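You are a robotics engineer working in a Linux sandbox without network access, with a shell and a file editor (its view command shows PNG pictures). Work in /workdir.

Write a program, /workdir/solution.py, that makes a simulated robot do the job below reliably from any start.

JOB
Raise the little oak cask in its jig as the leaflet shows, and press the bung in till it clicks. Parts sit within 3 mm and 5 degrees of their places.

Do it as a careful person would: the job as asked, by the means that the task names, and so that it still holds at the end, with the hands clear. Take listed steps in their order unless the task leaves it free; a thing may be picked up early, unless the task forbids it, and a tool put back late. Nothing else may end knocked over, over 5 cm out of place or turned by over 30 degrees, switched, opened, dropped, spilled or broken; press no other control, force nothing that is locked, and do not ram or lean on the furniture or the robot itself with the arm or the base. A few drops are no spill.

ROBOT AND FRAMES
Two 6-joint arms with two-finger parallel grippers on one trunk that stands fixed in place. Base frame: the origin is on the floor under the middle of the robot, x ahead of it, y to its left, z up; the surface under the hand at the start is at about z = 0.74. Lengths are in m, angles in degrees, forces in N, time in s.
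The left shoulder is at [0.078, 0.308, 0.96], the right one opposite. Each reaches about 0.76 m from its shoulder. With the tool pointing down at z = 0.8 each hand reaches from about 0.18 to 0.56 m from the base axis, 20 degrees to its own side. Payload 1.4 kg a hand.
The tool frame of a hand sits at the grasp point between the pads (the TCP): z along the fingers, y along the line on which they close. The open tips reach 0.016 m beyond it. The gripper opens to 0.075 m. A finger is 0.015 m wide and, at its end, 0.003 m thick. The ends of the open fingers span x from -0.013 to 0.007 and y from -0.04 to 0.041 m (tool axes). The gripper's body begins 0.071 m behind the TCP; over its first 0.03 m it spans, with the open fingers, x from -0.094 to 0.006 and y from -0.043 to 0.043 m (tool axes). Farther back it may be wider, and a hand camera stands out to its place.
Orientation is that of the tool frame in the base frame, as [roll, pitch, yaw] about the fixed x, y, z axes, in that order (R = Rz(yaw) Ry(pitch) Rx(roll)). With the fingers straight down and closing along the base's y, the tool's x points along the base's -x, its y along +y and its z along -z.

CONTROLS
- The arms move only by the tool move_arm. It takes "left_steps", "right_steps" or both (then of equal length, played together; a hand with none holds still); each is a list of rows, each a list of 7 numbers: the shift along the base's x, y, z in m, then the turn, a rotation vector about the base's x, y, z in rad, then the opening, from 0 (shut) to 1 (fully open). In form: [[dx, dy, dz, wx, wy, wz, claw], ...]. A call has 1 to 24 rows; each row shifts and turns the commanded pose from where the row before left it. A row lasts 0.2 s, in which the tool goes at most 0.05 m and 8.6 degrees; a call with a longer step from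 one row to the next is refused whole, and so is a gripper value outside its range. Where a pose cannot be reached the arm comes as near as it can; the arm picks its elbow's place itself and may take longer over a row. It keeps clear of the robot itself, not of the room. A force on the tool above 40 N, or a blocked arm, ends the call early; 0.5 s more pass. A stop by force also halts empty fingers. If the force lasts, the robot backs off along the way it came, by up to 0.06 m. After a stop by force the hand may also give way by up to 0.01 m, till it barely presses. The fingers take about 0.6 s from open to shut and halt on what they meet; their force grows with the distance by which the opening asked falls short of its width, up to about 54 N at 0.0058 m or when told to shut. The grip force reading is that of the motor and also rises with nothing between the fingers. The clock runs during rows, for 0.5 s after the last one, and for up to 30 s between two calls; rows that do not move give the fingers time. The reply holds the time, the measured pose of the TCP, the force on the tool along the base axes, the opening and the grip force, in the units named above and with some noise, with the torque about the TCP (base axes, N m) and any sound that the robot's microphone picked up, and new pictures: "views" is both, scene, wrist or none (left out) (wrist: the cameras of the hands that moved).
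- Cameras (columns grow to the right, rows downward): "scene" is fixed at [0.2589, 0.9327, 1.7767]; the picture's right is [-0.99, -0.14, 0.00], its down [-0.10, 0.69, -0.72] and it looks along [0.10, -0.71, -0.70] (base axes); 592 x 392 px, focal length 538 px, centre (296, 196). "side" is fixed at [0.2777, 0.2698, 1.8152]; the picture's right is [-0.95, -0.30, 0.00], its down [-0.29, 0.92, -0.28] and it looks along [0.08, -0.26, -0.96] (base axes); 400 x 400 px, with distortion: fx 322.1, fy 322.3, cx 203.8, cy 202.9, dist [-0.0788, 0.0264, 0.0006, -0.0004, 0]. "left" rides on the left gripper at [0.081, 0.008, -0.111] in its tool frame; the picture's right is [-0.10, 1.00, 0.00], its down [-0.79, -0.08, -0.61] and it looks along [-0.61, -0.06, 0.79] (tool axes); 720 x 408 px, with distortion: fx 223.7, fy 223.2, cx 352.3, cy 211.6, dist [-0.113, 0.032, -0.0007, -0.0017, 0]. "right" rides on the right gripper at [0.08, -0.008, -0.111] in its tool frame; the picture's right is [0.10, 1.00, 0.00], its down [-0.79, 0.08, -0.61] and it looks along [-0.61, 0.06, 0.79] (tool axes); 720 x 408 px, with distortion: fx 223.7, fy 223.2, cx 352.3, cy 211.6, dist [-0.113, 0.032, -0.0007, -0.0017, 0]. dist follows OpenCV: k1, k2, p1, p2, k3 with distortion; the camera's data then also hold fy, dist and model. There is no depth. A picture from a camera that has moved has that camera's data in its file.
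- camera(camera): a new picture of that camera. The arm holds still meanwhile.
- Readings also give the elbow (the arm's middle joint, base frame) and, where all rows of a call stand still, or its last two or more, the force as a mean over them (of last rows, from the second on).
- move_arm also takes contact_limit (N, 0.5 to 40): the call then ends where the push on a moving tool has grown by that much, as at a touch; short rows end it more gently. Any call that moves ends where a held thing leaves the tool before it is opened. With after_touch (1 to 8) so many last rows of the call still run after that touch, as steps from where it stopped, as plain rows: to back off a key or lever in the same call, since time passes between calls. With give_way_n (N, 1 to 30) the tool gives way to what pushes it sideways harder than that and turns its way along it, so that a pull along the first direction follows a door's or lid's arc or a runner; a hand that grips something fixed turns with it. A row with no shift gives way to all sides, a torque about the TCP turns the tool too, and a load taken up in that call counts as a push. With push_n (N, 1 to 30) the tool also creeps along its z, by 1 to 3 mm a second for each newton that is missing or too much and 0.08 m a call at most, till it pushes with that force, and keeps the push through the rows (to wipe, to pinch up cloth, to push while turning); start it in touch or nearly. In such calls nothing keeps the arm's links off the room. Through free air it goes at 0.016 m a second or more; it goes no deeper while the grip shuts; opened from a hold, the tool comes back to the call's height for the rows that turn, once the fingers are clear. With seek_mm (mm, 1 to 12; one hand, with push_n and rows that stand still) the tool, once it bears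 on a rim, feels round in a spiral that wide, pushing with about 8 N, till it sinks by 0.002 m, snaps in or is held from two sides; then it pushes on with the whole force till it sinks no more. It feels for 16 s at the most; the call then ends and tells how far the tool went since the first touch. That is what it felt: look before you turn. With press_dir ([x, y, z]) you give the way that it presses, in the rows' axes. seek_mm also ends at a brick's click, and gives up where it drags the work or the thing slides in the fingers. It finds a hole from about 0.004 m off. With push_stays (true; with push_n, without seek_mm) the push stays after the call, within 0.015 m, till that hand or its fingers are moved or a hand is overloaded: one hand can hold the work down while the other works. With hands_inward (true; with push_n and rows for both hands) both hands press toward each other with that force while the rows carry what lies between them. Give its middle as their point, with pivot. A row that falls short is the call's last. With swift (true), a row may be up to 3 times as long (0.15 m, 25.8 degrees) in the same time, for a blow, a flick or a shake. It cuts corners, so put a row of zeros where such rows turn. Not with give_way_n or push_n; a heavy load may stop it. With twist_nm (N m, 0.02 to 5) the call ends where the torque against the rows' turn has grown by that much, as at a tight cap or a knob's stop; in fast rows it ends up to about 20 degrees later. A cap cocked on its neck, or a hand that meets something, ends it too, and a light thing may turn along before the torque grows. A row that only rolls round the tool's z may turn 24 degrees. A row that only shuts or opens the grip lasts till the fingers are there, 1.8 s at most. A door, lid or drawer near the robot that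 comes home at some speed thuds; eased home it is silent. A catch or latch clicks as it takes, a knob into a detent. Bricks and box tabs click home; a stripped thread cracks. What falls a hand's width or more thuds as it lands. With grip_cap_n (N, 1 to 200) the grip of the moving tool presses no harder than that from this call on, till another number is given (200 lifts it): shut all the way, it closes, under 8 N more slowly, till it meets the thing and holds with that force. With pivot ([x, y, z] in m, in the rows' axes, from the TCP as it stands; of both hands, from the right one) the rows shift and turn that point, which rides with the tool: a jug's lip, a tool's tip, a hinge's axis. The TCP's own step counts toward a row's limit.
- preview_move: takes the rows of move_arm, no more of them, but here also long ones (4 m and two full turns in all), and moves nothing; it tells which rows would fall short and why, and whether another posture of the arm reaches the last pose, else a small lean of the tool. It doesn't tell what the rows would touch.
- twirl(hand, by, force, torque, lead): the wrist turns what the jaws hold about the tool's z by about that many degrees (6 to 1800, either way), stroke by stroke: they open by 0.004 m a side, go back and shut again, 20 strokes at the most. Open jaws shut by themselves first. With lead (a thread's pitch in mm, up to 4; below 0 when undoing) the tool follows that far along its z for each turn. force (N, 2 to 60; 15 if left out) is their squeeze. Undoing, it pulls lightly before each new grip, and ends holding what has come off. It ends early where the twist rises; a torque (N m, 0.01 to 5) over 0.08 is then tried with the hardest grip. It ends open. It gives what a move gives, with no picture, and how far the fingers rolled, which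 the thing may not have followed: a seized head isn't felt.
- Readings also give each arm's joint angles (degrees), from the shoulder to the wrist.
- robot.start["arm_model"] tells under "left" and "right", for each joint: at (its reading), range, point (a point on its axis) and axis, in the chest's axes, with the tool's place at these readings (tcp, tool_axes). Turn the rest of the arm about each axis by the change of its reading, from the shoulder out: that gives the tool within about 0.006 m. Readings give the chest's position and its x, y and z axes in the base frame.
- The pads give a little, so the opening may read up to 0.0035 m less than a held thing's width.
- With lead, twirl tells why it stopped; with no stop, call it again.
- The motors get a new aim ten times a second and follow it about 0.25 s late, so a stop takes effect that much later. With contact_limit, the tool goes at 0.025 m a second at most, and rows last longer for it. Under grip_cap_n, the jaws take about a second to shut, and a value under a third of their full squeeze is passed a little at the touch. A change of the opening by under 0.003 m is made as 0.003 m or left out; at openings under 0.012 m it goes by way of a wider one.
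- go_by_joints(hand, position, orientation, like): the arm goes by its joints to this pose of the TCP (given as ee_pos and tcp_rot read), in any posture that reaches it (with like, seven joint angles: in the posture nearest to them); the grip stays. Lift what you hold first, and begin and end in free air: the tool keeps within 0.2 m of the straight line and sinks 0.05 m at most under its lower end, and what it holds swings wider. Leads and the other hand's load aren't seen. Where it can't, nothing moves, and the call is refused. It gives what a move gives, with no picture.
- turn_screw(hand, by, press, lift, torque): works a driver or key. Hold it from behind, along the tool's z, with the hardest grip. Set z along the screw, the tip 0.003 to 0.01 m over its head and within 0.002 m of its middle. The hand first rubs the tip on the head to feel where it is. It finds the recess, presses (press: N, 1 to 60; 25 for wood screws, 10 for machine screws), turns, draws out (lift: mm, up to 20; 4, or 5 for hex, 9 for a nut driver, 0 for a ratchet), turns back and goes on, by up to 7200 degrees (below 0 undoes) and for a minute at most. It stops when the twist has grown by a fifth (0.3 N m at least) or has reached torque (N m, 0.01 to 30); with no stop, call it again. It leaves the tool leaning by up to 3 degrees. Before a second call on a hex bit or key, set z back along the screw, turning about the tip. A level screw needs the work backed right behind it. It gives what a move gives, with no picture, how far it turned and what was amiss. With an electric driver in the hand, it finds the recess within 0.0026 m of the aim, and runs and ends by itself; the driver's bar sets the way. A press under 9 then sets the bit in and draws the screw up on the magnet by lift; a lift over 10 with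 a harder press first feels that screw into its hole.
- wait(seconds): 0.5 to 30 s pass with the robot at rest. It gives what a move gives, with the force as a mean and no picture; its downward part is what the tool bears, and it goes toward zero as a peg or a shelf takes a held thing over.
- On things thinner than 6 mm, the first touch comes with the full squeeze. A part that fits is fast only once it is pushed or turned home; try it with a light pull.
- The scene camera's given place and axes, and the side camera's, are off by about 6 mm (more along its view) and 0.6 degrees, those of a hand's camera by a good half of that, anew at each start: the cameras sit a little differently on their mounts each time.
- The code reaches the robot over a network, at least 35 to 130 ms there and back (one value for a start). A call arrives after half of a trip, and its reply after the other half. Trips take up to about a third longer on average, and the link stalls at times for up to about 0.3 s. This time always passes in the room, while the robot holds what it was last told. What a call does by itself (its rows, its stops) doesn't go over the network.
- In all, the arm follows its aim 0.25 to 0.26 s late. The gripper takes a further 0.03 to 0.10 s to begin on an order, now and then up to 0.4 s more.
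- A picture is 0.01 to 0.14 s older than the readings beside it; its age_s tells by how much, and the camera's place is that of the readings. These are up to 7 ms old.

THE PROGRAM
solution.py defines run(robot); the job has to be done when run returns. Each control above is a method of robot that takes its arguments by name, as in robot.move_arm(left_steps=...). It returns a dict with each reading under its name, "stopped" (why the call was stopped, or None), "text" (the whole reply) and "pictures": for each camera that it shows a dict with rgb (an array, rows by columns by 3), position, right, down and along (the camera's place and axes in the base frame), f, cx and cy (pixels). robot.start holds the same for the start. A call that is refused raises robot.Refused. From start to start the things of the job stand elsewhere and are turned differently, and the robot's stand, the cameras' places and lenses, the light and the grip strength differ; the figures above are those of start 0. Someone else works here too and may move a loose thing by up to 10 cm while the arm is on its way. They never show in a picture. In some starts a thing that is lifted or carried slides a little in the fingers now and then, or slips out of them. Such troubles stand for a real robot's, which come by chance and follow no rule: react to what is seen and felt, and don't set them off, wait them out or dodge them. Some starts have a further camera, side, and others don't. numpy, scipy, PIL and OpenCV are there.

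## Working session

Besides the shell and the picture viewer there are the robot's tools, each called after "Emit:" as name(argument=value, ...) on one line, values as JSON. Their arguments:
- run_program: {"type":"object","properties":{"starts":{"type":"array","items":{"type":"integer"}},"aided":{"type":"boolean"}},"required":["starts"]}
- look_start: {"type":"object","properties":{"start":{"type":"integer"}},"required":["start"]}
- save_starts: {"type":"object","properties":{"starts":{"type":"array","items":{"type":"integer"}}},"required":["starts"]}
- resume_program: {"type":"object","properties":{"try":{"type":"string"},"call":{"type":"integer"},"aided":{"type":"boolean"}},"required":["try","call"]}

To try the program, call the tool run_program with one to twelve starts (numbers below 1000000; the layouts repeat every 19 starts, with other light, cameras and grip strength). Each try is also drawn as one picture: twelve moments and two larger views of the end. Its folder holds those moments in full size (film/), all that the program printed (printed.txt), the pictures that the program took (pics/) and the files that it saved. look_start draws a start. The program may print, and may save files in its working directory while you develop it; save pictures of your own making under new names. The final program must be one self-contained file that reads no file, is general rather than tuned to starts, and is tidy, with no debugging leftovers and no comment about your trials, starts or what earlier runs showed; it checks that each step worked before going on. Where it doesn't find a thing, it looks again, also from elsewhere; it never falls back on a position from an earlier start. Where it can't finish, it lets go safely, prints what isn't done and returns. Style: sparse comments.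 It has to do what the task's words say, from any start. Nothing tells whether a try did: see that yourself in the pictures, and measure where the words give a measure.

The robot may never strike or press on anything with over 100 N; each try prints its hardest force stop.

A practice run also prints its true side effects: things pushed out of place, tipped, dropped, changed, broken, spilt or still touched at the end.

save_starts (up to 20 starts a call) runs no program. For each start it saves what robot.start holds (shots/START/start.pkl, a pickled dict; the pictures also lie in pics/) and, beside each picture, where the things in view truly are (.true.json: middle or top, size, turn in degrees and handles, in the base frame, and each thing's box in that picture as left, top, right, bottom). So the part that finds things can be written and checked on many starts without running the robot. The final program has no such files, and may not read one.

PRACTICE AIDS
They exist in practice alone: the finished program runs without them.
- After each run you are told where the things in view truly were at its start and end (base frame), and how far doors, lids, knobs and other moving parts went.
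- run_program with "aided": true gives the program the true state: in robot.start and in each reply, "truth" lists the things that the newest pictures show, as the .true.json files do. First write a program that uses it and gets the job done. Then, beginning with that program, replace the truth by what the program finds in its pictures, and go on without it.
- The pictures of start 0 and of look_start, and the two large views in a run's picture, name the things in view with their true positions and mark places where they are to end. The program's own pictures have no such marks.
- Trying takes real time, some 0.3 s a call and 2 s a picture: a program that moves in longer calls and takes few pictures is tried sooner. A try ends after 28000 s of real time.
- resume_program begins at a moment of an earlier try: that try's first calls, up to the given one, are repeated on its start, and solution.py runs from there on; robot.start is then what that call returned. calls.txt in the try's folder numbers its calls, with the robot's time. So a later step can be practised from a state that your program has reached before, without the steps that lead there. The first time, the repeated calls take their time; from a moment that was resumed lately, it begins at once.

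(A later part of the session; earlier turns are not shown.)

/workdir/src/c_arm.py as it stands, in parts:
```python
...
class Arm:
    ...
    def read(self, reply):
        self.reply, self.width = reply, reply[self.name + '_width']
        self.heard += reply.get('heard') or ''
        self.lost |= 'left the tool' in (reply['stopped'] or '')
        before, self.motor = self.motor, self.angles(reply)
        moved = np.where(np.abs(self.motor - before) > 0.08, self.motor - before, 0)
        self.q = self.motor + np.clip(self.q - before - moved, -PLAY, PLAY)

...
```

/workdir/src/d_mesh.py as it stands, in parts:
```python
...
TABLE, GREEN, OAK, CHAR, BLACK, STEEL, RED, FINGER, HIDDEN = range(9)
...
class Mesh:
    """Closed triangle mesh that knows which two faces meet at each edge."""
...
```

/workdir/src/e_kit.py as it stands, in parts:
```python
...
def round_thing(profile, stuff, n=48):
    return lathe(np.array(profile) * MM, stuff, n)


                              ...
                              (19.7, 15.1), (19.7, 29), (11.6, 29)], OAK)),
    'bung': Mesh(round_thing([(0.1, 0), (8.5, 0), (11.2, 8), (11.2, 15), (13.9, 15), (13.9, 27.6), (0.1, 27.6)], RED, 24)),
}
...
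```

```bash
cd /workdir && cat src/i_bench.py src/j_move.py src/k_grip.py
```

```text
KIT = {'jig': 1, 'rack': 2, 'head': 1, 'bottom': 1, 'small hoop': 2, 'large hoop': 2, 'bung': 1}
LOOSE = ('head', 'bottom', 'small hoop', 'large hoop', 'bung')
YAWS = {'jig': range(-40, 50, 20), 'rack': (-3, 0, 3)}


def rib_turn(picture, camera, T):
    """The turn that lines the bottom up with the way its rib and grain run in the picture."""
    span = np.arange(-27, 28) * MM
    X = box(span, span, [0.026]).reshape(len(span), len(span), 3)
    gx, gy = np.gradient(sample(picture.tone, picture.lens.pixels(apply(inv(camera) @ T, X)))[..., 0])
    return np.angle(((gx + 1j * gy) ** 2)[norm(X[..., :2], axis=2) < 0.027].sum(), deg=True) / 2


def in_sight(picture, camera, thing):
    """Whether the thing lies in the picture and shows a fair part of its outline."""
    inside = picture.lens.inside(picture.lens.pixels(apply(inv(camera) @ thing.T, thing.mesh.dots)), 2)
    alone = Scene(picture.lens, camera, [(thing.mesh, thing.T)]).outline(0)
    return inside.mean() > 0.8 and thing.shown > max(0.4 * len(alone['X']), 10)


class Failed(Exception):
    """The job cannot go on."""


class Setback(Exception):
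    """A step has not worked out, but may be tried again."""


class Bench:
    """Both hands and all things on the table, as far as they are known."""

    def __init__(self, robot):
        self.est, self.things = Filter(), []
        self.left, self.right = Hand(robot, 'left', self.est), Hand(robot, 'right', self.est)

    def other(self, hand):
        return self.left if hand is self.right else self.right

    def all(self, kind):
        return [thing for thing in self.things if thing.kind == kind]

    def hiding(self, hand, things=()):
        return [Fingers(hand), Fingers(self.other(hand))] + [t for t in self.things if t not in things]

    def look(self, hand, rough=False):
        """Takes a picture and brings everything in it up to date."""
        picture = hand.photo()
        self.update(hand, picture, self.things, rough)
        return picture

    def watch(self, hand, *things):
        """Looks, allowing that these things, and what the hand holds, may have moved."""
        things = [t for t in (hand.held,) + things if t]
        for thing in things:
            thing.stir()
        picture = self.look(hand)
        for thing in things:
            if thing.seen < 0.65 and thing.shown > 15:
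                self.regain(hand, picture, thing, spread([3, 0.7, 3], [2, 4, 2]) if thing.held else spread(2, 3))
        return picture

    def regain(self, hand, picture, thing, sigma):
        """Takes it that a thing has moved by about that much, if this explains the picture better."""
        saved = self.est.x.copy(), self.est.P.copy(), thing.seen, thing.shown
        thing.shake(sigma)
        self.update(hand, picture, [thing], rough=True)
        if thing.seen < max(saved[2] + 0.1, 0.45) or thing.shown < 0.6 * saved[3]:
            self.est.x, self.est.P, thing.seen, thing.shown = saved
        else:
            note('regained', thing.kind, saved[2], thing.seen, (self.est.x - saved[0])[thing.at] / spread(1, 1))

    def update(self, hand, picture, things, rough=False):
        align(self.est, hand, picture, things, self.hiding(hand, things), rough)

    def vacant(self, mesh, T):
        """Whether a thing could lie there, given the others on the table."""
        own = ConvexHull(apply(T, mesh.dots)[:, :2])
        for other in self.things:
            if not other.held:
                inside = (apply(other.T, other.mesh.dots)[:, :2] @ own.equations[:, :2].T + own.equations[:, 2]).max(1)
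                if inside.min() < -0.012 or norm((other.T - T)[:2, 3]) < 0.04:
                    return False
        return True

    def find(self, hand, picture, kind, around, tiles):
        """Looks for a thing of that kind on the table near a place."""
        camera, mesh = hand.camera(), STOCKED if kind == 'rack' else MESH[kind]
        height = TABLE_Z + JIG_HEIGHT * (kind == 'jig')
        offsets = box(*[(np.arange(n) - (n - 1) / 2) * 0.11 for n in tiles], [0])
        found = [hunt(picture, camera, mesh, pose(np.r_[around, height] + offset, turn('z', yaw)), 0.055)
                 for offset in offsets for yaw in YAWS.get(kind, [0])]
        found = [T for merit, T in sorted(found, key=lambda f: -f[0]) if merit > 0.33 and self.vacant(mesh, T)]
        for T in found[:3]:
            yaws = range(-8, 9, 2) if kind in YAWS else [rib_turn(picture, camera, T) if kind == 'bottom' else 0]
            T = max((hunt(picture, camera, mesh, T @ pose(R=turn('z', yaw)), 0.004, 0.001, 200) for yaw in yaws),
                    key=lambda f: f[0])[1]
            options = [('long rack', PITCH / 2), ('long rack', -PITCH / 2), ('short rack', 0)]
            for name, shift in options if kind == 'rack' else [(kind, 0)]:
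                saved = self.est.x.copy(), self.est.P.copy()
                new = self.suppose(name, T @ pose((0, shift, 0)))
                self.update(hand, picture, new + self.things)
                in_view = all(in_sight(picture, hand.camera(), t) for t in new)
                if in_view and min(t.seen for t in new) > (0.45 if kind == 'rack' else 0.6):
                    self.things += new
                    return True
                self.est.x, self.est.P = saved
                if not in_view:
                    break
        return False

    def suppose(self, kind, T):
        things = [Thing(self.est, kind, T, spread([40, 40, 0], [0, 0, 5]))]
        for slot in SLOTS.get(kind, []):
            things.append(Thing(self.est, 'stave', T @ slot, np.zeros(6)))
            things[-1].put(T @ slot, spread([1, 1, 0.2], [0.3, 0.6, 2]), follows=things[0].motion())
        return things

    def missing(self):
        return [kind for kind, count in KIT.items() if sum(kind in t.kind for t in self.things) < count]

    def scan(self, hand, picture, y):
        """Adds the parts of the kit that a picture shows."""
        align(self.est, hand, picture, [Fingers(hand)], rough=True)
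        if self.things:
            self.update(hand, picture, self.things, rough=True)
            self.things = [t for t in self.things if t.kind not in LOOSE or t.carrier or t.seen > 0.3
                           or not in_sight(picture, hand.camera(), t)]
        for kind in self.missing():
            while kind in self.missing() and self.find(hand, picture, kind, (0.47, y), (4, 3)):
                pass
            if not self.things:
                return
ROOM = 0.018


def grasp(top, yaw, lean, depth):
    """Tool pose with the pads centred on the point top and reaching that far below it."""
    outline = finger_outline(0)
    corners = np.r_[outline[2::-1, 0], outline[:3, 1]] @ downward(0, lean).T
    edge = np.vstack([np.linspace(a, b, 30) for a, b in zip(corners, corners[1:])])
    level = edge[:, 2].min() + depth
    touching = edge[edge[:, 2] <= level, 0]
    return pose(top, turn('z', yaw)) @ pose((-(touching.min() + touching.max()) / 2, 0, -level), downward(0, lean))


class Mover(Bench):
    """Plans and makes the moves through free air."""

    def obstacles(self, but=None):
        return crust([t for t in self.things if t is not but and not t.held])

    def strain(self, hand, tools, width, points, tight=0.005):
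        """How awkward each tool pose is: near the end of the arm's reach or near things. Infinite if it cannot be."""
        shape, tools = tools.shape[:-2], tools.reshape(-1, 4, 4)
        q = hand.solve(tools)
        slack = np.nan_to_num([(hand.chain.margin(q) - 2) / 10, (q[:, 2] - 26) / 28, (78 - abs(q[:, 4] - 90)) / 25,
                               q[:, 0] * 0 + 1, q[:, 0] * 0 + 1], nan=-1)
        ok = slack.min(0) > 0
        if ok.any():
            slack[3, ok] = clearance(finger_solids(width), tools[ok], points, tight) / tight
            slack[4, ok] = (clearance(hand.body, tools[ok], points, 0.02) - 0.004) / 0.014
        cost = (np.maximum(1 - slack, 0) ** 2).sum(0) + 0.05 * ((q[:, 4] - 90) ** 2 + 0.3 * q[:, 5] ** 2) / 50 ** 2
        return np.where(slack.min(0) > 0, cost, np.inf).reshape(shape)

    def route(self, hand, goal):
        """Postures to pass through so that the hand and its load keep clear of everything."""
        solids = hand.body + finger_solids(max(hand.width, hand.opening))
        if hand.held:
            solids.append(Solid(apply(hand.held.local, hand.held.mesh.dots)))
        points, other = self.obstacles(), self.other(hand)
        bones, ends, rng = skeleton(other.chain, other.q), np.array([hand.q, goal]), np.random.default_rng(0)

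        def room(path):
            apart = cdist(skeleton(hand.chain, path).reshape(-1, 3), bones).reshape(len(path), -1).min(1)
            return np.minimum(clearance(solids, hand.tool(path), points, ROOM + 0.002, TABLE_Z + 0.022), apart - 0.11)

        def free(a, b, wanted):
            path = between(a, b, 1.5)
            need = (at_ends - 0.002 + 0.0007 * np.abs(path[:, None] - ends).max(2)).min(1)
            return (room(path) > np.minimum(need, wanted)).all()

        def exits(q, wanted):
            moves = rng.uniform(-1, 1, (300, 6)) * [0.09, 0.08, 0.08, 0.25, 0.25, 0.25] + [-0.06, 0, 0.07, 0, 0, 0]
            tools = nudge(hand.tool(q), moves * rng.uniform(0.15, 1.5, (300, 1)))
            near = hand.solve(tools)
            near = np.r_[[q], near[(hand.chain.margin(near) > 3) & (near[:, 2] > 26) & (tools[:, 0, 3] > 0.24)][:90]]
            return near[room(near) > wanted][:30]

        at_ends = room(ends)
        for wanted in ROOM, 0.7 * ROOM, 0.45 * ROOM:
            if free(*ends, wanted):
                return ends
            nodes = np.vstack([ends] + [exits(q, wanted) for q in ends])
            length, tried = cdist(*[nodes * [2, 2, 1.5, 1, 1, 0.5]] * 2) + 8, np.eye(len(nodes), dtype=bool)
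            for _ in range(400):
                way, before = [1], dijkstra(length, indices=0, return_predecessors=True)[1]
                while way[0] > 0:
                    way.insert(0, before[way[0]])
                if way[0] < 0:
                    break
                for a, b in zip(way, way[1:]):
                    if not (tried[a, b] or free(nodes[a], nodes[b], wanted)):
                        length[a, b] = length[b, a] = np.inf
                        break
                    tried[a, b] = True
                else:
                    return nodes[way]
        raise Halted('no clear way')

    def travel(self, hand, T, **options):
        goal = hand.solve(T)
        if hand.chain.margin(goal) < 1:
            raise Halted('a pose was out of reach')
        way, path = self.route(hand, goal), []
        for a, b in zip(way, way[1:]):
            if np.abs(b - a).max() > 0:
                length = norm(np.diff(hand.tool(between(a, b, 3))[:, :3, 3], axis=0), axis=1).sum()
                path += list(a + (b - a) * eased(int(max(length / 0.028, np.abs(b - a).max() / 5.5)) + 3)[:, None])
        if path:
            hand.follow(path, **options)

    def park(self, hand):
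        shoulder = hand.chain.point[0]
        T = pose(shoulder + (0.25, 0.4 * shoulder[1], 0.1), downward(60 * shoulder[1], 12))
        if norm(gap(hand.tool(), T)[:3]) > 0.05:
            self.travel(hand, T, rest=0)

    def view(self, hand, at, distance, heading=0, elevation=60):
        """Goes to where the hand's camera has a clear sight of a point, from about that direction."""
        options = box(range(-90, 91, 10), range(35, 86, 5), (12, 20, 28), np.array([0.85, 1, 1.15]) * distance)
        tools = np.array([pose(at - d * downward(h, 90 - e)[:, 2], downward(h, 90 - e - up)) for h, e, up, d in options])
        tools = tools @ pose(-hand.mount[:3, 3])
        wanted = (((options - (heading, elevation, 20, distance)) / (60, 25, 25, 0.4 * distance)) ** 2).sum(1)
        cost = wanted + self.strain(hand, tools, OPEN, self.obstacles(), 0.025)
        self.travel(hand, tools[cost.argmin()])

    def inspect(self, hand, x, y, distance, turn_by, elevation):
        self.view(hand, np.array([x, y, TABLE_Z]), distance, turn_by + 90 * (y - hand.chain.point[0, 1]), elevation)
        self.scan(hand, hand.photo(), y)

    def survey(self, thorough=True):
        """Looks the table over till the whole kit is found, from other sides where the first looks do not do."""
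        for hand in self.left, self.right:
            self.park(hand)
        for turn_by, elevation, x in (0, 62, 0.45), (20, 72, 0.5), (-20, 60, 0.4), (0, 80, 0.58):
            for hand, places in (self.right, (-0.06, -0.26, -0.44)), (self.left, (0.02, 0.18, 0.33)):
                for y in places:
                    if thorough or self.missing():
                        self.inspect(hand, x, y, 0.42, turn_by, elevation)
                self.park(hand)
            thorough = False
        if self.missing():
            raise Failed('could not find: ' + ', '.join(self.missing()))

    def seek(self, hand, thing):
        """Finds a thing again that is no longer where it was."""
        if thing.kind == 'stave':
            self.view(hand, thing.T[:3, 3] + (0, 0, 0.06), 0.3, 0, 50)
            self.watch(hand, thing)
            if thing.seen < 0.6:
                raise Failed('a stave has got away')
            return
        self.things.remove(thing)
        for turn_by, elevation in (0, 68), (25, 60), (-25, 75):
            if self.missing():
                self.inspect(hand, *thing.T[:2, 3], 0.36, turn_by, elevation)
        if self.missing():
            self.survey(False)
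class Ways:
    """Ways out of a seat: for each, a few poses of the thing from seated to free, and its drawback."""

    def __init__(self, poses, drawback=0):
        self.poses, self.drawback = np.array(poses), np.zeros(len(poses)) + drawback


def level_ways(yaws, *heights):
    return Ways([[pose((0, 0, h * MM), turn('z', yaw)) for h in heights] for yaw in yaws])


def within(T, shift_mm, turn_deg):
    """Weights that make a miss of the given size along the axes of T count as one."""
    return both(T[:3, :3].T) / spread(shift_mm, turn_deg)[:, None]


def offset(seat, T):
    """Shift in mm and turn in degrees of a pose against its seat, along the seat's axes."""
    return gap(np.eye(4), inv(seat) @ T) / spread(1, 1)


def slant(seat, T):
    return np.degrees(np.arccos(min(seat[:3, 2] @ T[:3, 2], 1)))


def footing(thing):
    """The pose that a thing has in the fingers; they draw a stave upright that leans in its rack."""
    T = thing.T
    lean = offset(pose(R=turn('z', np.degrees(np.arctan2(T[1, 0], T[0, 0])))), T)[4]
    return T @ pose(R=turn('y', -lean)) if thing.kind == 'stave' and 2 < abs(lean) < 15 else T


class Hold:
    """How a kind of thing is held: the possible tool poses on it, the opening to come with, and the squeeze."""

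    def __init__(self, grips, drawback, opening, width, force, leeway=2):
        self.grips, self.drawback = np.array(grips), np.array(drawback)
        self.opening, self.width, self.force, self.leeway = opening * MM, width * MM, force, leeway


class Handler(Mover):
    """Takes things up, sets them down and presses on them."""

    def effort(self, hand, seat, ways, grips, opening, points):
        """For each grip, the strain of the best of the ways, and which way that is."""
        cost = self.strain(hand, (seat @ ways.poses)[:, :, None] @ grips, opening, points).max(1)
        cost += ways.drawback[:, None]
        return cost.min(0), cost.argmin(0)

    def settle(self, hand, goal, tolerance, things, rounds=3):
        """Looks and trims till the held thing, or else the tool, is at goal()."""
        for turns in range(rounds + 1):
            self.watch(hand, *things)
            if turns == rounds or not hand.trim(goal(), tolerance, hand.held.local if hand.held else np.eye(4)):
                return

    def lower(self, hand, goal, stairs, things=()):
        """Brings the held thing down to goal(stair) stair by stair, setting it right on each."""
        thing = hand.held
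        for stair, tolerance, rounds in stairs:
            if norm(gap(thing.T, goal(stair))[:3]) > 0.014:
                hand.through(goal(stair) @ inv(thing.local))
            self.settle(hand, lambda: goal(stair), within(goal(stair), tolerance, [1.3, 1.3, 2]), things, rounds)
            note('stair', stair, offset(goal(stair), thing.T), thing.seen)
            self.make_sure(hand)

    def take(self, hand, thing, way, grip, hold):
        """Grips a thing and lifts it along a way."""
        hand.opening = min(hold.opening + 2 * norm(((footing(thing) - thing.T) @ grip)[:3, 3]), OPEN)
        self.travel(hand, footing(thing) @ way[2] @ grip)
        self.watch(hand, thing)
        for T, tolerance, rounds in (way[1], [4, 4, 6], 1), (way[0], [1.8, 1.8, hold.leeway], 3):
            if thing.seen < 0.4:
                hand.through(footing(thing) @ way[2] @ grip)
                self.seek(hand, thing)
                raise Setback('it has been moved')
            hand.through(footing(thing) @ T @ grip)
            self.settle(hand, lambda: footing(thing) @ T @ grip, within(thing.T, tolerance, 2.5), [thing], rounds)
        home = thing.home = footing(thing)
        miss = offset(hand.T, home @ way[0] @ grip) * [1, 0, 1, 0, 1, 0]
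        if norm(miss[:3]) > 2 + hold.leeway:
            hand.through(home @ way[2] @ grip)
            raise Setback('the fingers do not get to their place')
        hand.relax()
        hand.held, hand.hold, hand.lost = thing, hold, False
        hand.fingers(0, grip_cap_n=hold.force)
        hand.fingers(0)
        note('grip', thing.kind, miss, hand.width)
        thing.put(hand.T @ twist(miss * spread(1, 1)) @ inv(grip), np.zeros(6), hand)
        thing.shake(spread([1.5, 0.7, 1], [1.5, 1.5, 2]))
        self.make_sure(hand)
        hand.through(home @ way[1] @ inv(thing.local))
        self.check(hand)
        if offset(home @ way[1], thing.T)[2] < -12 or offset(thing.T, hand.T)[2] - grip[2, 3] / MM > 1.5 + hold.leeway:
            hand.through(home @ way[0] @ inv(thing.local))
            self.release(hand, spread(2, 2))
            hand.through(home @ way[2] @ grip)
            raise Setback('it is jammed, or barely in the fingers')
        hand.through(home @ way[2] @ inv(thing.local))

    def check(self, hand):
        thing = hand.held
        thing.shake(spread(0.5, 1))
        self.watch(hand)
        note('held', thing.kind, thing.seen, thing.shown, hand.width, gap(np.eye(4), inv(thing.local)) / spread(1, 1))
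        self.make_sure(hand)

    def holds(self, hand):
        return not hand.lost and abs(hand.width - hand.hold.width) < 0.0035 and hand.held.seen > 0.35

    def make_sure(self, hand):
        if not self.holds(hand):
            raise Setback('it is not in the fingers as it should be')

    def release(self, hand, sigma):
        thing = hand.held
        hand.relax()
        hand.fingers(hand.hold.opening)
        hand.held = None
        thing.put(thing.T, sigma, follows=thing.motion())

    def touch(self, spot, yaws, things):
        """Sets the shut fingertips just above a spot, given by spot(), and returns the hand."""
        tips = np.array([grasp(np.zeros(3), yaw, lean, 0) for yaw, lean in box(yaws, range(15, 51, 5))])
        ways, hands = level_ways([0], 5, 30), [self.left, self.right]
        cost = np.array([self.effort(h, pose(spot()), ways, tips, 0, self.obstacles())[0] for h in hands])
        if cost.min() == np.inf:
            raise Failed('a part that has to be pressed is out of reach')
        hand, tip = hands[cost.min(1).argmin()], tips[cost.min(0).argmin()]
        note('touch', hand.name, cost.min(), np.degrees(np.arccos(-tip[2, 2])))
        self.park(self.other(hand))
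        hand.fingers(0, grip_cap_n=54)
        self.travel(hand, raised(pose(spot()), 0.025) @ tip)
        self.watch(hand, *things)
        hand.through(raised(pose(spot()), 0.006) @ tip)
        self.settle(hand, lambda: raised(pose(spot()), 0.003) @ tip, within(np.eye(4), [1, 1, 2.5], 4), things, 2)
        return hand

    def recover(self):
        """After a setback, lifts what a hand still holds, and finds again what it has lost."""
        for hand in self.left, self.right:
            thing = hand.held
            if thing and self.holds(hand):
                hand.rise(0.03)
            elif thing:
                self.release(hand, spread(5, 5))
                note('dropped', thing.kind, thing.T[:3, 3] * 1000, thing.home[:3, 3] * 1000)
                thing.put(thing.home, spread([3, 3, 0.2], [2, 3, 4]))
                hand.rise(0.04)
                self.seek(hand, thing)
```

```bash
cd /workdir && cat src/l_job.py; cat exp/devrun.py; cat see.py
```

```text
AROUND = range(0, 360, 10)
ORDER = [20, 60, 340, 300, 260, 100, 220, 140, 180]
# Height of each part's seat above the jig's floor, in mm.
SEATS = {'foot hoop': 0, 'bottom': -4, 'waist hoop': 36, 'chest hoop': 90, 'top hoop': 124, 'head': 132}
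# Radius and height of the rim on which a part may be pressed, and how far above its seat it may hang.
RIMS = {'foot hoop': (53, 16, 12), 'bottom': (0, 34, 6), 'waist hoop': (58, 14, 10), 'chest hoop': (58, 14, 50),
        'top hoop': (53.5, 16, 16), 'head': (16, 29, 8)}
STAIRS = {'foot hoop': [(48, [2, 2, 5], 1), (17, [1, 1, 3], 2)], 'bottom': [(14, [1.5, 1.5, 3], 1)],
          'waist hoop': [(15, [1, 1, 3], 2)]}
FLAT_PLAY, STAVE_PLAY = spread([0.9, 0.9, 0.1], [0.1, 0.1, 1.5]), spread([1, 1, 0.1], [1, 1, 2])


def pinch(radius, height, depth, leeway=2):
    options = box((90, -90), range(10, 51, 5))
    return Hold([grasp((radius * MM, 0, height * MM), side, lean, depth * MM) for side, lean in options],
                0.1 * ((options[:, 1] - 25) / 20) ** 2, 20, 1.2, 54, leeway)


def across(top, depth, opening, width, force, leans, sides=(90, -90)):
    options = box(sides, leans)
    return Hold([grasp(np.array(top) * MM, side, lean, depth * MM) for side, lean in options],
                0.1 * ((options[:, 1] - 25) / 20) ** 2, opening, width, force)


STAVE = across((-0.6, 0, 140), 13, 28, 8.7, 35, range(20, 55, 3))
PARTS = {
    'foot hoop': ('small hoop', pinch(53, 16, 11)),
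    'bottom': ('bottom', across((0, 0, 34), 11, 75, 63, 30, range(10, 51, 5), (0, 180))),
    'waist hoop': ('large hoop', pinch(58, 14, 9.5)),
    'chest hoop': ('large hoop', pinch(58, 14, 6, 1)),
    'top hoop': ('small hoop', pinch(53, 16, 6, 1)),
    'head': ('head', across((0, 0, 29), 11, 60, 39.3, 30, range(15, 46, 5))),
    'bung': ('bung', across((0, 0, 28), 12, 50, 26.4, 15, range(22, 35, 3))),
}


def about(point_mm, R):
    return pose(np.array(point_mm) * MM, R) @ pose(-np.array(point_mm) * MM)


def rack_ways():
    """A stave jams if its top is pulled aside before it has risen; the pads alone may be askew."""
    tilts = {(-1.5, -1, 0): 0, (-1.2, 1, 6): 0.2}
    options = list(product(tilts, (0, 3, 6, 9)))
    return Ways([[pose((0, 0, h * MM), turn('y', tilt)) @ about((0, 0, 134), turn('y', askew))
                  for h, tilt in zip((0, 22, 55), row)] for row, askew in options],
                [tilts[row] + (askew / 7) ** 2 for row, askew in options])


def in_ring(out, along, up, roll=0, tilt=0):
    """A stave's pose against its slot, in mm and degrees."""
    swing = pose((-RING, 0, 0), turn('z', np.degrees(along * MM / RING)))
    return swing @ pose((RING + out * MM, 0, up * MM), turn('xy', (-roll, tilt)))


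def neighbours(azimuth):
    """Whether the slots on either side are filled before this one."""
    return [(azimuth + step) % 360 in ORDER[:ORDER.index(azimuth)] for step in (-40, 40)]


def slot_ways(azimuth):
    """Ways into a slot of the ring, keeping away from the neighbours that stand by then."""
    right, left = neighbours(azimuth)
    away, last = right - left, right and left
    sides = [-1, 0, 1] if not (right or left) else sorted({0, away})
    rolls = sorted({(s * a + 0.4 * away, s * b) for s in sides for a, b in ((0, 0), (0, 7), (2, 10), (4, 14), (6, 16))})
    tilts = [(0.3, 3), (0.3, 7)] if last else [(0, 0), (0, 6), (-1.5, -4)] + [(-3, -9)] * (not away)
    poses, drawback = [], []
    for (roll, high_roll), (tilt, high_tilt) in product(rolls, tilts):
        roll -= away * 0.36 * min(tilt, 0)
        poses.append([in_ring(0, 0, 5, roll, tilt),
                      in_ring(1 if last else -1, 3 * away, 24, roll + 0.15 * (high_roll - roll), tilt + last),
                      in_ring(4 if last else -2, 9 * away, 62, high_roll, high_tilt)])
        drawback.append((roll / 6) ** 2 + (tilt / 4) ** 2 + (abs(high_roll) + abs(high_tilt)) / 150)
    return Ways(poses, drawback)


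class Cooper(Handler):
    def __init__(self, robot):
        super().__init__(robot)
        self.fitted = {}

    @property
    def ring(self):
        return {azimuth: self.fitted[azimuth] for azimuth in ORDER if azimuth in self.fitted}

    @property
    def jig(self):
        return self.all('jig')[0]

    def spare(self, kind):
        return [thing for thing in self.all(kind) if not thing.carrier]

    def seat(self, name):
        if name == 'bung':
            return self.fitted['head'].T @ pose((0, 0, 0.014))
        return self.jig.T @ pose((0, 0, SEATS[name] * MM))

    def fetch(self, things, hold, ways_out, seat, ways_in, bias=lambda thing: 0):
        """Chooses a thing, a hand and a grip that suit both the taking and the placing, and takes the thing up."""
        plans = []
        for hand in self.left, self.right:
            if hand.held:
                return hand
        for hand in self.left, self.right:
            placing = self.effort(hand, seat, ways_in, hold.grips, hold.opening, self.obstacles())[0] + hold.drawback
            grips = hold.grips[np.isfinite(placing)]
            for thing in things if len(grips) else []:
                taking, ways = self.effort(hand, footing(thing), ways_out, grips, hold.opening, self.obstacles(thing))
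                cost = taking + placing[np.isfinite(placing)] + bias(thing)
                plans.append((cost.min(), hand, thing, ways_out.poses[ways[cost.argmin()]], grips[cost.argmin()]))
        cost, hand, thing, way, grip = min(plans, key=lambda plan: plan[0], default=[np.inf] * 5)
        if cost == np.inf:
            raise Failed('no way to take a part to its place')
        note('plan', cost, hand.name, thing.kind, thing.T[:2, 3] * 1000, 'lean', np.degrees(np.arccos(-grip[2, 2])), offset(np.eye(4), way[0])[3:])
        self.park(self.other(hand))
        self.take(hand, thing, way, grip, hold)
        return hand

    def bring(self, hand, seat, ways):
        """Carries the held thing to the mouth of the best way into its seat, and returns that way."""
        thing, hold, way = hand.held, hand.hold, None
        for _ in range(3):
            cost, best = self.effort(hand, seat(), ways, inv(thing.local)[None], hold.opening, self.obstacles())
            if way is not None and cost > 0.7 * self.effort(
                    hand, seat(), Ways([way]), inv(thing.local)[None], hold.opening, self.obstacles())[0] - 0.3:
                break
            way = ways.poses[best[0]]
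            note('way', cost, *[offset(np.eye(4), T)[3:] for T in way], hand.solve(seat() @ way @ inv(thing.local))[:, 2])
            self.travel(hand, seat() @ way[-1] @ inv(thing.local))
            self.check(hand)
        return way

    def carry(self, name, lowest, highest):
        """Takes a round part and holds it above its seat. Returns the hand and the turn that the part is to have."""
        (kind, hold), yaws = PARTS[name], (0, 180) if name == 'bottom' else AROUND
        ways = level_ways(yaws, lowest, (lowest + highest) / 2, highest)
        hand = self.fetch(self.spare(kind), hold, level_ways(yaws, 0, 18, 45), self.seat(name), ways,
                          lambda thing: name in ('foot hoop', 'waist hoop') and thing.T[1, 3] < 0)
        return hand, pose(R=self.bring(hand, lambda: self.seat(name), ways)[0, :3, :3])

    def let_go(self, hand, name, seat, play, rise, things=()):
        """Lets the held part fall into its seat and looks at it there."""
        thing = hand.held
        self.release(hand, play)
        thing.seat(seat, play, self.jig)
        self.fitted[name] = thing
        hand.rise(rise)
        self.watch(hand, thing, *things)
        note('let go', thing.kind, thing.seen, thing.shown, offset(seat, thing.T))

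    def lay(self, name):
        """Lays a hoop or the bottom in the jig."""
        stairs = STAIRS[name] + [(3, [0.6, 0.6, 2.5], 2)]
        hand, yaw = self.carry(name, 2, stairs[0][0] + 20)
        self.lower(hand, lambda up: self.seat(name) @ raised(yaw, up * MM), stairs)
        self.let_go(hand, name, self.seat(name) @ yaw, FLAT_PLAY, 0.035 + stairs[0][0] * MM / 2)

    def sits(self, name):
        thing, seat = self.fitted[name], self.seat(name)
        miss = offset(seat, thing.T)
        return thing.seen > 0.45 and norm(miss[:2]) < 3 and abs(miss[2]) < 1.6 and slant(seat, thing.T) < 2

    def slot(self, azimuth):
        return self.jig.T @ pose(polar(RING, azimuth), turn('z', azimuth))

    def prospects(self, azimuth):
        """For each spare stave, how hard the later slots are to fill with the others."""
        staves, later = self.spare('stave'), ORDER[ORDER.index(azimuth) + 1:]
        cost, points = np.full((len(later), len(staves)), 3.0), crust([self.jig])
        for hand in self.left, self.right:
            taking = np.array([self.effort(hand, footing(t), rack_ways(), STAVE.grips, 0.02, points)[0] for t in staves])
            for row, slot in zip(cost, later):
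                placing = self.effort(hand, self.slot(slot), slot_ways(slot), STAVE.grips, 0.02, points)[0]
                row[:] = np.minimum(row, (taking + placing).min(1))
        others = (np.delete(cost, k, 1) for k in range(len(staves)))
        return {t: rest[linear_sum_assignment(rest)].sum() for t, rest in zip(staves, others)}

    def stand(self, azimuth):
        def seat():
            return self.slot(azimuth)

        def groove():
            hoop, bottom = (offset(seat(), t.T)[0] + RING / MM for t in floor)
            return seat() @ in_ring(min((hoop + bottom) / 2 + 0.2, hoop + 0.5), -0.2 * wrap(azimuth) / 40, 0)

        floor = [self.fitted[name] for name in ('foot hoop', 'bottom')]
        near = [t for name, t in self.fitted.items() if name in PARTS or abs(wrap(name - azimuth)) == 40]
        ways, away = slot_ways(azimuth), -np.diff(np.array(neighbours(azimuth), int))[0]
        prospects = {} if self.left.held or self.right.held else self.prospects(azimuth)
        hand = self.fetch(self.spare('stave'), STAVE, rack_ways(), seat(), ways, prospects.get)
        thing = hand.held
        way = self.bring(hand, seat, ways)
        hand.through(groove() @ way[1] @ inv(thing.local))
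        self.lower(hand, lambda up: groove() @ in_ring(0, 0.8 * away * (up > 10), up - 5) @ way[0],
                   [(21, [0.7, 1, 2.5], 3), (13, [1, 1.3, 2.5], 1), (6, [1.2, 1, 3], 1)], near)
        note('floor', offset(seat(), groove())[:2], *[offset(self.jig.T, t.T)[:3] for t in floor])
        miss = offset(seat(), thing.T)
        if miss[2] > 13 or norm(miss[:2]) > 5:
            raise Setback('the stave does not go into the groove')
        self.let_go(hand, azimuth, groove(), STAVE_PLAY, 0.022, near)
        if thing.seen < 0.4 or abs(offset(seat(), thing.T)[2]) > 10:
            raise Failed('a stave does not stand in its place')

    def girth(self, height, radius):
        """Points on the outside of the staves at that height, in the jig's frame."""
        arc = np.array([polar(radius, a) + (0, 0, height) for a in (-13, 13)]) * MM - (RING, 0, 0)
        return np.vstack([apply(inv(self.jig.T) @ self.ring[a].T, arc) for a in sorted(self.ring)]) * (1, 1, 0)

    def crown(self, height=140, radius=51):
        """Level pose on the staves' tops, in the middle of the smallest circle round them at that height, and its radius."""
        middles = box(np.arange(-4, 4.1, 0.1), np.arange(-4, 4.1, 0.1), [0]) * MM
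        radii = cdist(middles, self.girth(height, radius)) / MM
        best = np.exp((radii - radius) / 0.7).sum(1).argmin()
        return self.jig.T @ pose(middles[best] + (0, 0, STAVE_HEIGHT)), radii[best].max()

    def leans(self, tag):
        note('leans', tag, norm(self.girth(140, 51), axis=1).reshape(-1, 2).mean(1) / MM - 51, offset(self.jig.T, self.crown()[0])[:2],
             self.crown()[1], self.crown(124, 53.4)[1], np.array([self.ring[a].seen for a in sorted(self.ring)]))

    def hoop(self, name):
        """Slips a hoop over the staves' tops, its far side first, and lets it fall onto its ledge."""
        def goal(stair):
            out, up, tilt = stair
            return self.crown()[0] @ yaw @ pose((out * MM, 0, up * MM)) @ about((55, 0, 0), turn('y', -tilt))

        staves = list(self.ring.values())
        hand, yaw = self.carry(name, 137 - SEATS[name], 165 - SEATS[name])
        for _ in range(2):
            self.watch(hand, *staves)
        self.leans('before')
        if name == 'chest hoop':
            self.lower(hand, goal, [((0, 5, 0), [1, 1, 2.5], 2), ((0, -5, 0), [1, 1, 1.5], 2)], staves)
            self.leans('around')
            for _ in range(5):
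                if self.crown(124, 53.4)[1] < 55.8:
                    break
                points = self.girth(140, 51).reshape(-1, 2, 3).mean(1)
                worst = points[norm(points, axis=1).argmax()]
                aside = self.jig.T @ pose(-worst / norm(worst) * 0.0055 + (0, 0, STAVE_HEIGHT - 0.005)) @ yaw
                self.lower(hand, lambda _: aside, [(0, [1, 1, 1.5], 1)], staves)
                self.leans('pushed')
            self.lower(hand, goal, [((0.8, -6, 0), [0.8, 0.8, 1.5], 2)], staves)
        else:
            self.lower(hand, goal, [((-1.5, 9, 3), [0.8, 0.7, 2], 2), ((-1.5, 2.5, 3), [0.8, 0.6, 1.3], 2),
                                    ((1.5, 2, 3), [0.8, 0.6, 1.3], 2), ((0.8, -4, 1.5), [0.8, 0.8, 1.5], 2),
                                    ((0.3, -7, 0.5), [1, 1, 1.5], 1)], staves)
        self.leans('last')
        self.let_go(hand, name, self.seat(name) @ yaw, FLAT_PLAY, 0.03, staves)

    def examine(self, name):
        """Looks at a fitted part from farther off, and finds out how it lies if it is not in its seat."""
        thing, seat = self.fitted[name], self.seat(name)
        hand = min(self.left, self.right, key=lambda h: norm((h.T - seat)[:3, 3]))
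        self.view(hand, seat[:3, 3] + (0, 0, 0.02), 0.17, 90 * (seat[1, 3] - hand.chain.point[0, 1]), 45)
        picture = self.watch(hand, thing, *self.ring.values())
        if thing.seen < 0.65:
            room = RIMS[name][2] / 2
            thing.put(seat @ pose((0, 0, room * MM), thing.local[:3, :3]), spread([1.5, 1.5, 0.7 * room], [4, 4, 0]), self.jig)
            self.update(hand, picture, [thing], rough=True)
        note('examined', name, thing.seen, thing.shown, offset(seat, thing.T)[:3], slant(seat, thing.T))

    def bed(self, name):
        """Makes sure that a part sits. One that hangs askew is pressed at its highest point, stroking outwards."""
        def spot():
            return thing.T[:3, 3] + thing.T[:3, 2] * height * MM + out * radius * MM

        thing, (radius, height, _) = self.fitted[name], RIMS[name]
        if thing.seen > 0.75 and self.sits(name):
            return
        for _ in range(4):
            self.examine(name)
            if self.sits(name):
                thing.seat(thing.T, FLAT_PLAY, self.jig)
                return
            out = np.array([0, 0, 1]) - thing.T[:3, 2] * thing.T[2, 2]
            out /= norm(out)
            bearing = np.degrees(np.arctan2(out[1], out[0]))
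            hand = self.touch(spot, bearing + np.array([-120, -90, -60, 60, 90, 120]), [thing])
            hand.through(raised(hand.T, -0.01), pose(polar(0.004 * ('hoop' in name), bearing)) @ raised(hand.T, -0.018))
            hand.rise(0.045)
        raise Failed(f'the {name} does not sit in its place')

    def close(self, name):
        """Lays the head in the cask's mouth."""
        hand, yaw = self.carry(name, 2, 32)
        self.lower(hand, lambda up: self.crown()[0] @ raised(yaw, (up - 8) * MM),
                   [(13, [1, 1, 2.5], 2), (4, [1, 1, 2], 1)], [*self.ring.values(), self.fitted['top hoop']])
        self.let_go(hand, name, self.crown()[0] @ raised(yaw, -0.008), FLAT_PLAY, 0.03)

    def stop(self, name):
        """Sets the bung in its hole and, still holding it upright, presses harder and harder till it clicks."""
        head = self.fitted['head']
        hand, yaw = self.carry(name, 6, 40)
        bung, hand.heard = hand.held, ''
        self.lower(hand, lambda up: self.seat(name) @ raised(yaw, up * MM),
                   [(22, [1.5, 1.5, 3], 1), (14, [0.8, 0.8, 2], 2)], [head])
        hand.fingers(0, grip_cap_n=35)
        with suppress(Halted):
            for force in range(3, 28, 2):
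                hand.bear(apply(bung.T, (0, 0, 0.022)), force)
                note('press', force, hand.reply[hand.name + '_ft_force'], hand.T[:3, 3] * 1000, hand.motor, hand.heard)
                if hand.clicked():
                    break
            hand.bear(apply(bung.T, (0, 0, 0.022)), 0)
        if hand.clicked():
            self.let_go(hand, name, self.seat(name) @ yaw, FLAT_PLAY, 0.03, [head])
            return
        self.release(hand, spread(1, 1))
        bung.put(raised(self.seat(name), 0.006) @ yaw, spread([1.5, 1.5, 2], [6, 6, 0]))
        hand.rise(0.03)
        self.update(hand, self.watch(hand, head), [bung], rough=True)
        raise Setback('the bung has not clicked')

    def attempt(self, step, name):
        for tries in range(5):
            try:
                if tries:
                    self.recover()
                if name not in self.fitted or step == self.bed:
                    step(name)
                return
            except (Halted, Setback) as trouble:
                note('setback', str(trouble))
        raise Failed('too many setbacks')

    def steps(self):
        yield self.survey, ()
        for name in STAIRS:
            yield self.attempt, (self.lay, name)
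            yield self.attempt, (self.bed, name)
        for azimuth in ORDER:
            yield self.attempt, (self.stand, azimuth)
        for step, name in (self.hoop, 'chest hoop'), (self.hoop, 'top hoop'), (self.close, 'head'):
            yield self.attempt, (step, name)
            yield self.attempt, (self.bed, name)
        yield self.attempt, (self.stop, 'bung')
        yield self.park, (self.right,)
        yield self.park, (self.left,)
import pickle,time,sys,types,traceback,os
np.set_printoptions(precision=1,suppress=True,linewidth=250)
LOG=[];NOTE=[];SHOTS=[];BASE=[0]
RESUME=None;UNTIL=99
def note(*a):
    NOTE.append((BASE[0]+len(LOG),)+a);open('notes.txt','a').write(' '.join([str(BASE[0]+len(LOG))]+['%.4g'%v if isinstance(v,float) else str(v) for v in a])+'\n')
def logged(robot):
    def wrap_(f):
        def g(**k):
            r=f(**k);LOG.append((k,{a:b for a,b in r.items() if a not in('pictures','text') }));return r
        return g
    robot.move_arm=wrap_(robot.move_arm)
_update=Bench.update
def update(self,hand,picture,things,rough=False):
    _update(self,hand,picture,things,rough)
    SHOTS.append((BASE[0]+len(LOG),hand.name,hand.camera(),hand.tool(),hand.width,[(t.kind,t.T,t.seen,t.shown,t.held) for t in self.things+[t for t in things if t not in self.things]]))
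Bench.update=update
_tap=Arm.tap;TAPS=[]
def tap(self,change):
    q,m=self.q,self.motor;_tap(self,change);TAPS.append((BASE[0]+len(LOG),self.name,q,change,self.q-q,self.motor-m))
Arm.tap=tap
_regain=Bench.regain
def regain(self,hand,picture,thing,sigma):
    _regain(self,hand,picture,thing,sigma)
    SHOTS.append((BASE[0]+len(LOG),hand.name,hand.camera(),hand.tool(),hand.width,[(t.kind,t.T,t.seen,t.shown,t.held) for t in self.things]))
Bench.regain=regain
class Un(pickle.Unpickler):
    def find_class(s,m,n): return globals()[n] if n in globals() and m.split('.')[0] not in('numpy','builtins','scipy') else super().find_class(m,n)
    def persistent_load(s,k): return s.robot if k=='robot' else s.robot.start if k=='reply' else MESH[k]
def save(job,robot,name):
    if not hasattr(sys.modules.get(__name__),'Cooper'): sys.modules[__name__]=types.SimpleNamespace(**globals())
    class P(pickle.Pickler):
        def persistent_id(s,o):
            if o is robot: return 'robot'
            if o is job.left.reply or o is job.right.reply: return 'reply'
            if isinstance(o,Mesh): return next((k for k,m in MESH.items() if m is o),None)
    P(open(name,'wb')).dump((BASE[0]+len(LOG),job))
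def run(robot):
    logged(robot);first=0
    if RESUME:
        u=Un(open(f'/workdir/runs/{RESUME[0]}/state{RESUME[1]}.pkl','rb'));u.robot=robot;BASE[0],job=u.load();first=RESUME[1]
    else: job=Cooper(robot)
    try:
        for k,(f,a) in enumerate(job.steps()):
            if first<=k<UNTIL:
                save(job,robot,f'state{k}.pkl');note('STEP',k,a[1:2],round(time.process_time()));f(*a)
            elif k==UNTIL: save(job,robot,f'state{k}.pkl');note('STEP',k)
    except Exception as e:
        save(job,robot,'state99.pkl');note('FAIL',repr(e),[(f.name,f.lineno) for f in traceback.extract_tb(e.__traceback__)][1:]);print(k,repr(e))
    finally: pickle.dump((SHOTS,LOG,NOTE),open('log.pkl','wb'));pickle.dump(TAPS,open('taps.pkl','wb'))
# see.py run calls [focus kind[:dz] | -] [f] [cols] [nodraw]
from zv import *
class Un(pickle.Unpickler):
    robot=None
    def find_class(s,m,n): return globals()[n] if n in globals() and m.split('.')[0] not in('numpy','builtins','scipy') else super().find_class(m,n)
    def persistent_load(s,k): return None if k in('robot','reply') else MESH[k]
def folder(r): return glob.glob(f'runs/{r}*')[0]
def state(r,k): return Un(open(f'{folder(r)}/state{k}.pkl','rb')).load()[1]
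def shots(r):
    S,L,N=pickle.load(open(folder(r)+'/log.pkl','rb'));return {s[0]:s for s in S if len(s[5])>1},L,N
def picture(r,n,h,S=None):
    fs=sorted(glob.glob(f'{folder(r)}/pics/*_{h}.png'),key=lambda f:int(os.path.basename(f).split('_')[0]))[1:];ns=[k for k in S if S[k][1]==h];return pic(fs[len(fs)-len(ns)+ns.index(n)])
def true(L,n,base=0):
    t=L[n-1-base][1].get('truth') or [];return t['things'] if isinstance(t,dict) else t
MID={'stave':(.004,0,.07),'bung':(0,0,.014),'head':(0,0,.0145),'bottom':(0,0,.017),'small hoop':(0,0,.008),'large hoop':(0,0,.007)}
def error(L,s,t):
    c=apply(t[1],MID[t[0]]);m=[x for x in true(L,s[0]) if t[0] in x['name']]
    if not m: return np.full(3,np.nan),None
    x=min(m,key=lambda x:norm(c-x['centre']));return (c-x['centre'])*1000,x
def bodies(s):
    th=[]
    for k,T,*_ in s[5]: th.append(Still(MESH[k],T));th[-1].kind=k
    f=Still(hand_mesh(s[4]),s[3]);f.kind='fingers';return th+[f]
if __name__=='__main__':
    a=sys.argv+[None]*5;r=a[1];S,L,N=shots(r);ims=[];cols=int(a[5] or 3)
    for n in eval('['+a[2]+']'):
        n=max(k for k in S if k<=n);s=S[n];p=picture(r,n,s[1],S);th=bodies(s)
        if a[3] in(None,'-'):
            sc=Scene(Lens(p),s[2],[(t.mesh,t.T) for t in th])
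            for i,t in enumerate(th): t.points=sc.outline(i)
            im=overlay(p,th[:-1],1.0)
        else:
            k,_,d=a[3].partition(':');T=s[3] if k=='tool' else next(t[1] for t in s[5] if t[4]) if k=='held' else min((t[1] for t in s[5] if t[0].startswith(k)),key=lambda T:norm((T-s[3])[:3,3]))
            d=eval(d or '0');im=zoomed(p,s[2],th,apply(T,np.array(d if np.ndim(d) else (0,0,d))*MM),float(a[4] or 700),draw=not a[6])
        cv2.putText(im,str(n),(4,16),0,.6,(0,255,0),2);ims.append(im)
    grid(ims,cols)
```

```bash
cd /workdir && python3 - <<'E'
import re
s=open('src/e_kit.py').read()
old=s[s.index("    'bung': Mesh("):s.index("}\nSLOTS")]
new="""    'bung': Mesh(round_thing([(0.1, 0), (8.55, 0), (10.3, 4.7), (10.3, 14.1), (13.6, 14.1), (13.6, 26), (11.3, 28),
                              (0.1, 28)], RED, 24), creases=False),
"""
open('src/e_kit.py','w').write(s.replace(old,new))
E
ls runs | tail -10; cat bias.py; cat zv.py; for s in 8 10; do echo == $s; tail -40 runs/024*_$s/notes.txt 2>/dev/null; done
```

```text
023_start8
023_start9
024_start0
024_start10
024_start11
024_start13
024_start15
024_start4
024_start6
024_start8
from see import *
print([x for x in truth(0) if 'bung' in x['name'] or 'head' in x['name']])
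for d in sorted(glob.glob('runs/02[2-9]_*')):
    r=d[5:]
    if sys.argv[1:] and r[:3] not in sys.argv[1:]: continue
    S,L,N=pickle.load(open(d+'/log.pkl','rb'));S={s[0]:s for s in S if len(s[5])>1}
    for n in [x[0] for x in N if x[1]=='stair' and x[2] in(14,22,20) and any(t[4] and t[0]=='bung' for t in S[max(k for k in S if k<=x[0])][5])][:2]:
        s=S[max(k for k in S if k<=n)];b=next(t for t in s[5] if t[0]=='bung');h=next(t for t in s[5] if t[0]=='head')
        eb,eh=error(L,s,b)[0],error(L,s,h)[0];ray=b[1][:3,3]-s[2][:3,3];dist=norm(ray);ray/=dist
        print(r,n,'bung',eb.round(1),'head',eh.round(1),'rel',(eb-eh).round(1),'along %.1f'%((eb-eh)@ray),'dist %.0f'%(dist*1000),'seen %.2f %.2f'%(b[2],h[2]))
from calib import *
def zoomed(p,cam,th,at,f=1000,size=(480,400),draw=True):
    pc=Picture(p);L=pc.lens;z=apply(inv(cam),at);z/=norm(z);x=np.cross(z,cam[2,:3]);x/=norm(x);R=np.c_[x,np.cross(z,x),z]
    g=np.mgrid[:size[1],:size[0]];X=np.stack([(g[1]-size[0]/2)/f,(g[0]-size[1]/2)/f,g[0]*0+1],-1)@R.T
    m=L.pixels(X).astype('f4');im=cv2.remap(p['rgb'],m[...,0],m[...,1],cv2.INTER_LANCZOS4)[...,::-1].astype('f4');im=(255*(im/np.percentile(im,99.5)).clip(0,1)**.8).astype('u1')
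    sc=Scene(L,cam,[(t.mesh,t.T) for t in th])
    for i,t in enumerate(th):
        if not draw or getattr(t,'kind','')=='fingers': continue
        o=sc.outline(i)
        if len(o['X']):
            d,s=pc.edges(o,2);P=apply(inv(cam)@t.T,o['X'])@R;uv=P[:,:2]/P[:,2:]*f+np.array(size)/2
            for u,ok in zip(uv,(s>.3)&(abs(d)<1.3)):
                if abs(u).max()<2000: cv2.circle(im,tuple(np.round(u*8).astype(int)),9,(255,0,0) if ok else (0,0,255),-1,16,3)
    return im
if __name__=='__main__':
  ims=[]
  for s,h,k in [(3,'right',17),(14,'right',19),(9,'left',21),(1,'left',17),(2,'right',19),(12,'right',17)]:
    st,LOG,NOTE=logs(f'009_start{s}');C=pickle.load(open(f'cal_{s}.pkl','rb'));n=[n for n in NOTE if n[0]=='shot' and n[1]==h][k];p=LOG[n[2]][2]['pictures'][h];cam=C[h][2][k]['T']
    th=[t for t in loose(Filter(),truth(s)) if t.kind=='large hoop'];t=min(th,key=lambda t:norm(t.T[:3,3]-cam[:3,3]));ims.append(zoomed(p,cam,[t],t.T[:3,3]))
  grid(ims,3)
== 8
== 10
```

```bash
cd /workdir && ls runs/024_start8 | head -30; for s in 8 10; do echo == $s; tail -32 runs/024_start$s/notes.txt | cut -c1-200; done
```

```text
calls.txt
film
film.png
log.pkl
notes.txt
pics
printed.txt
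solution.py
state0.pkl
state1.pkl
state10.pkl
state11.pkl
state2.pkl
state3.pkl
state4.pkl
state5.pkl
state6.pkl
state7.pkl
state8.pkl
state9.pkl
state99.pkl
taps.pkl
== 8
321 stair 21 [ 0.  -0.1 -0.7 -0.  -0.9  0.2] 0.9328
328 stair 13 [-0.4  0.6 -0.4 -0.2  0.1 -0.6] 0.975
333 stair 6 [-0.3 -0.2  1.  -0.4 -0.2  0.4] 0.9468
333 floor [-0.5  0.1] [-0.5  0.4  0. ] [-1.  -0.4 -4. ]
337 let go stave 0.9401 86 [ 1.2 -0.1  0.   0.1  0.1 -0.3]
337 STEP 10 (300,) 97
337 plan 1.426 right stave [ 505.9 -307.8] lean 29 [ 0.  -1.2  0. ]
347 grip stave [-0.2 -0.   1.1  0.  -0.2  0. ] 0.0081
349 held stave 0.942 59 0.0081 [  -0.    -4.   145.6 -108.3  113.3   27.6]
350 way [0.] [0.4 0.  0. ] [ 0.3 -0.  -3.7] [  0.   0. -11.] [61.6 58.8 49.4]
353 held stave 0.8878 100 0.0081 [   0.2   -4.1  145.6 -107.4  114.    27.1]
361 stair 21 [-0.1  0.3 -0.2 -0.1 -0.8 -0.6] 0.9597
365 stair 13 [-0.1  0.3  0.3 -0.6 -0.7 -0.6] 0.9547
374 stair 6 [ 0.4  1.1  2.  -0.6 -1.  -0.5] 0.9157
374 floor [-0.3  0.3] [-0.1  0.7  0. ] [-1.1 -0.2 -4. ]
378 let go stave 0.9695 87 [ 0.7 -0.   0.   0.  -0.  -0.4]
378 STEP 11 (260,) 105
378 plan 1.274 left stave [508.6 199.3] lean 50 [ 0.  -1.5  0. ]
392 setback the fingers do not get to their place
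392 plan 1.178 left stave [508.5 199. ] lean 50 [ 0.  -1.5  0. ]
420 grip stave [ 2.6 -0.   1.9 -0.  -0.  -0. ] 0
420 setback it is not in the fingers as it should be
422 dropped stave [532.8 199.4 769.1] [509.  199.1 748.1]
426 plan 1.244 left stave [507.9 199. ] lean 50 [ 0.  -1.5  0. ]
446 grip stave [ 1.3 -0.   1.1 -0.  -0.3  0. ] 0
446 setback it is not in the fingers as it should be
448 dropped stave [523.7 198.3 767.9] [509.  199.1 748.2]
452 plan 1.308 left stave [508.6 198.8] lean 47 [ 0.  -1.5  0. ]
468 setback the fingers do not get to their place
468 plan 1.267 left stave [508.5 198.8] lean 50 [ 0.  -1.5  0. ]
483 setback the fingers do not get to their place
483 FAIL Failed('too many setbacks') [('attempt', 1685)]
== 10
259 plan 1.733 right stave [ 510.4 -368.1] lean 44 [0.  1.5 0. ]
269 grip stave [ 0.2  0.  -0.6 -0.  -0.  -0. ] 0.0084
271 held stave 0.7608 72 0.0084 [  -1.3   -2.9  142.8 -106.    98.5   42.4]
272 way [0.2] [0.4 0.  0. ] [ 0.3 -0.  -3.7] [  0.   0. -11.] [42.1 44.5 44.7]
275 held stave 0.9655 127 0.0084 [  -1.4   -2.9  143.4 -107.3   96.1   43.3]
291 stair 21 [ 0.7 -1.1  0.4  0.5 -1.2 -1.7] 0.9011
295 stair 13 [ 0.1 -0.1 -0.4  0.4 -1.3 -0.1] 0.9037
304 stair 6 [ 0.6  0.6  1.   0.5 -0.9 -1.5] 0.9429
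304 floor [-0.8  0.1] [-1.2  0.2 -0. ] [-0.9  0.2 -3.9]
308 let go stave 0.9767 109 [ 0.8  0.1 -0.  -0.2  1.3  0.4]
308 STEP 10 (300,) 122
308 plan 1.314 right stave [ 511.1 -312.5] lean 29 [ 0.  -1.2  0. ]
322 grip stave [1.4 0.  1.  0.  0.3 0. ] 0.0084
324 held stave 0.918 62 0.0084 [  -0.9   -2.7  145.7 -115.8  107.9   29.4]
328 setback it is jammed, or barely in the fingers
328 plan 1.444 right stave [ 510.4 -312.2] lean 32 [0.  1.8 0. ]
337 grip stave [ 0.6  0.   1.1  0.   0.2 -0. ] 0.0084
339 held stave 0.8413 53 0.0084 [  -0.8   -3.8  145.1 -112.6  108.    33.8]
343 setback it is jammed, or barely in the fingers
343 plan 1.342 right stave [ 510.5 -312. ] lean 29 [ 0.  -1.2  0. ]
356 grip stave [0.1 0.  0.2 0.  0.8 0. ] 0.0084
358 held stave 0.8627 55 0.0084 [  -0.9   -3.7  144.1 -114.2  108.3   30.3]
362 setback it is jammed, or barely in the fingers
362 plan 1.533 right stave [ 509.5 -308.6] lean 29 [0.  1.8 0. ]
371 grip stave [-0.5  0.   1.3  0.   0.1 -0. ] 0.009
373 held stave 0.8285 51 0.009 [  -0.9   -5.   144.8 -113.8  111.4   31.4]
377 setback it is jammed, or barely in the fingers
377 plan 1.432 right stave [ 511.1 -308.4] lean 32 [0.  1.8 0. ]
386 grip stave [-0.   0.   0.8  0.   0.2 -0. ] 0.0087
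388 held stave 0.8573 52 0.0087 [  -0.9   -4.1  144.7 -111.1  109.6   34.5]
392 setback it is jammed, or barely in the fingers
392 FAIL Failed('too many setbacks') [('attempt', 1685)]
```

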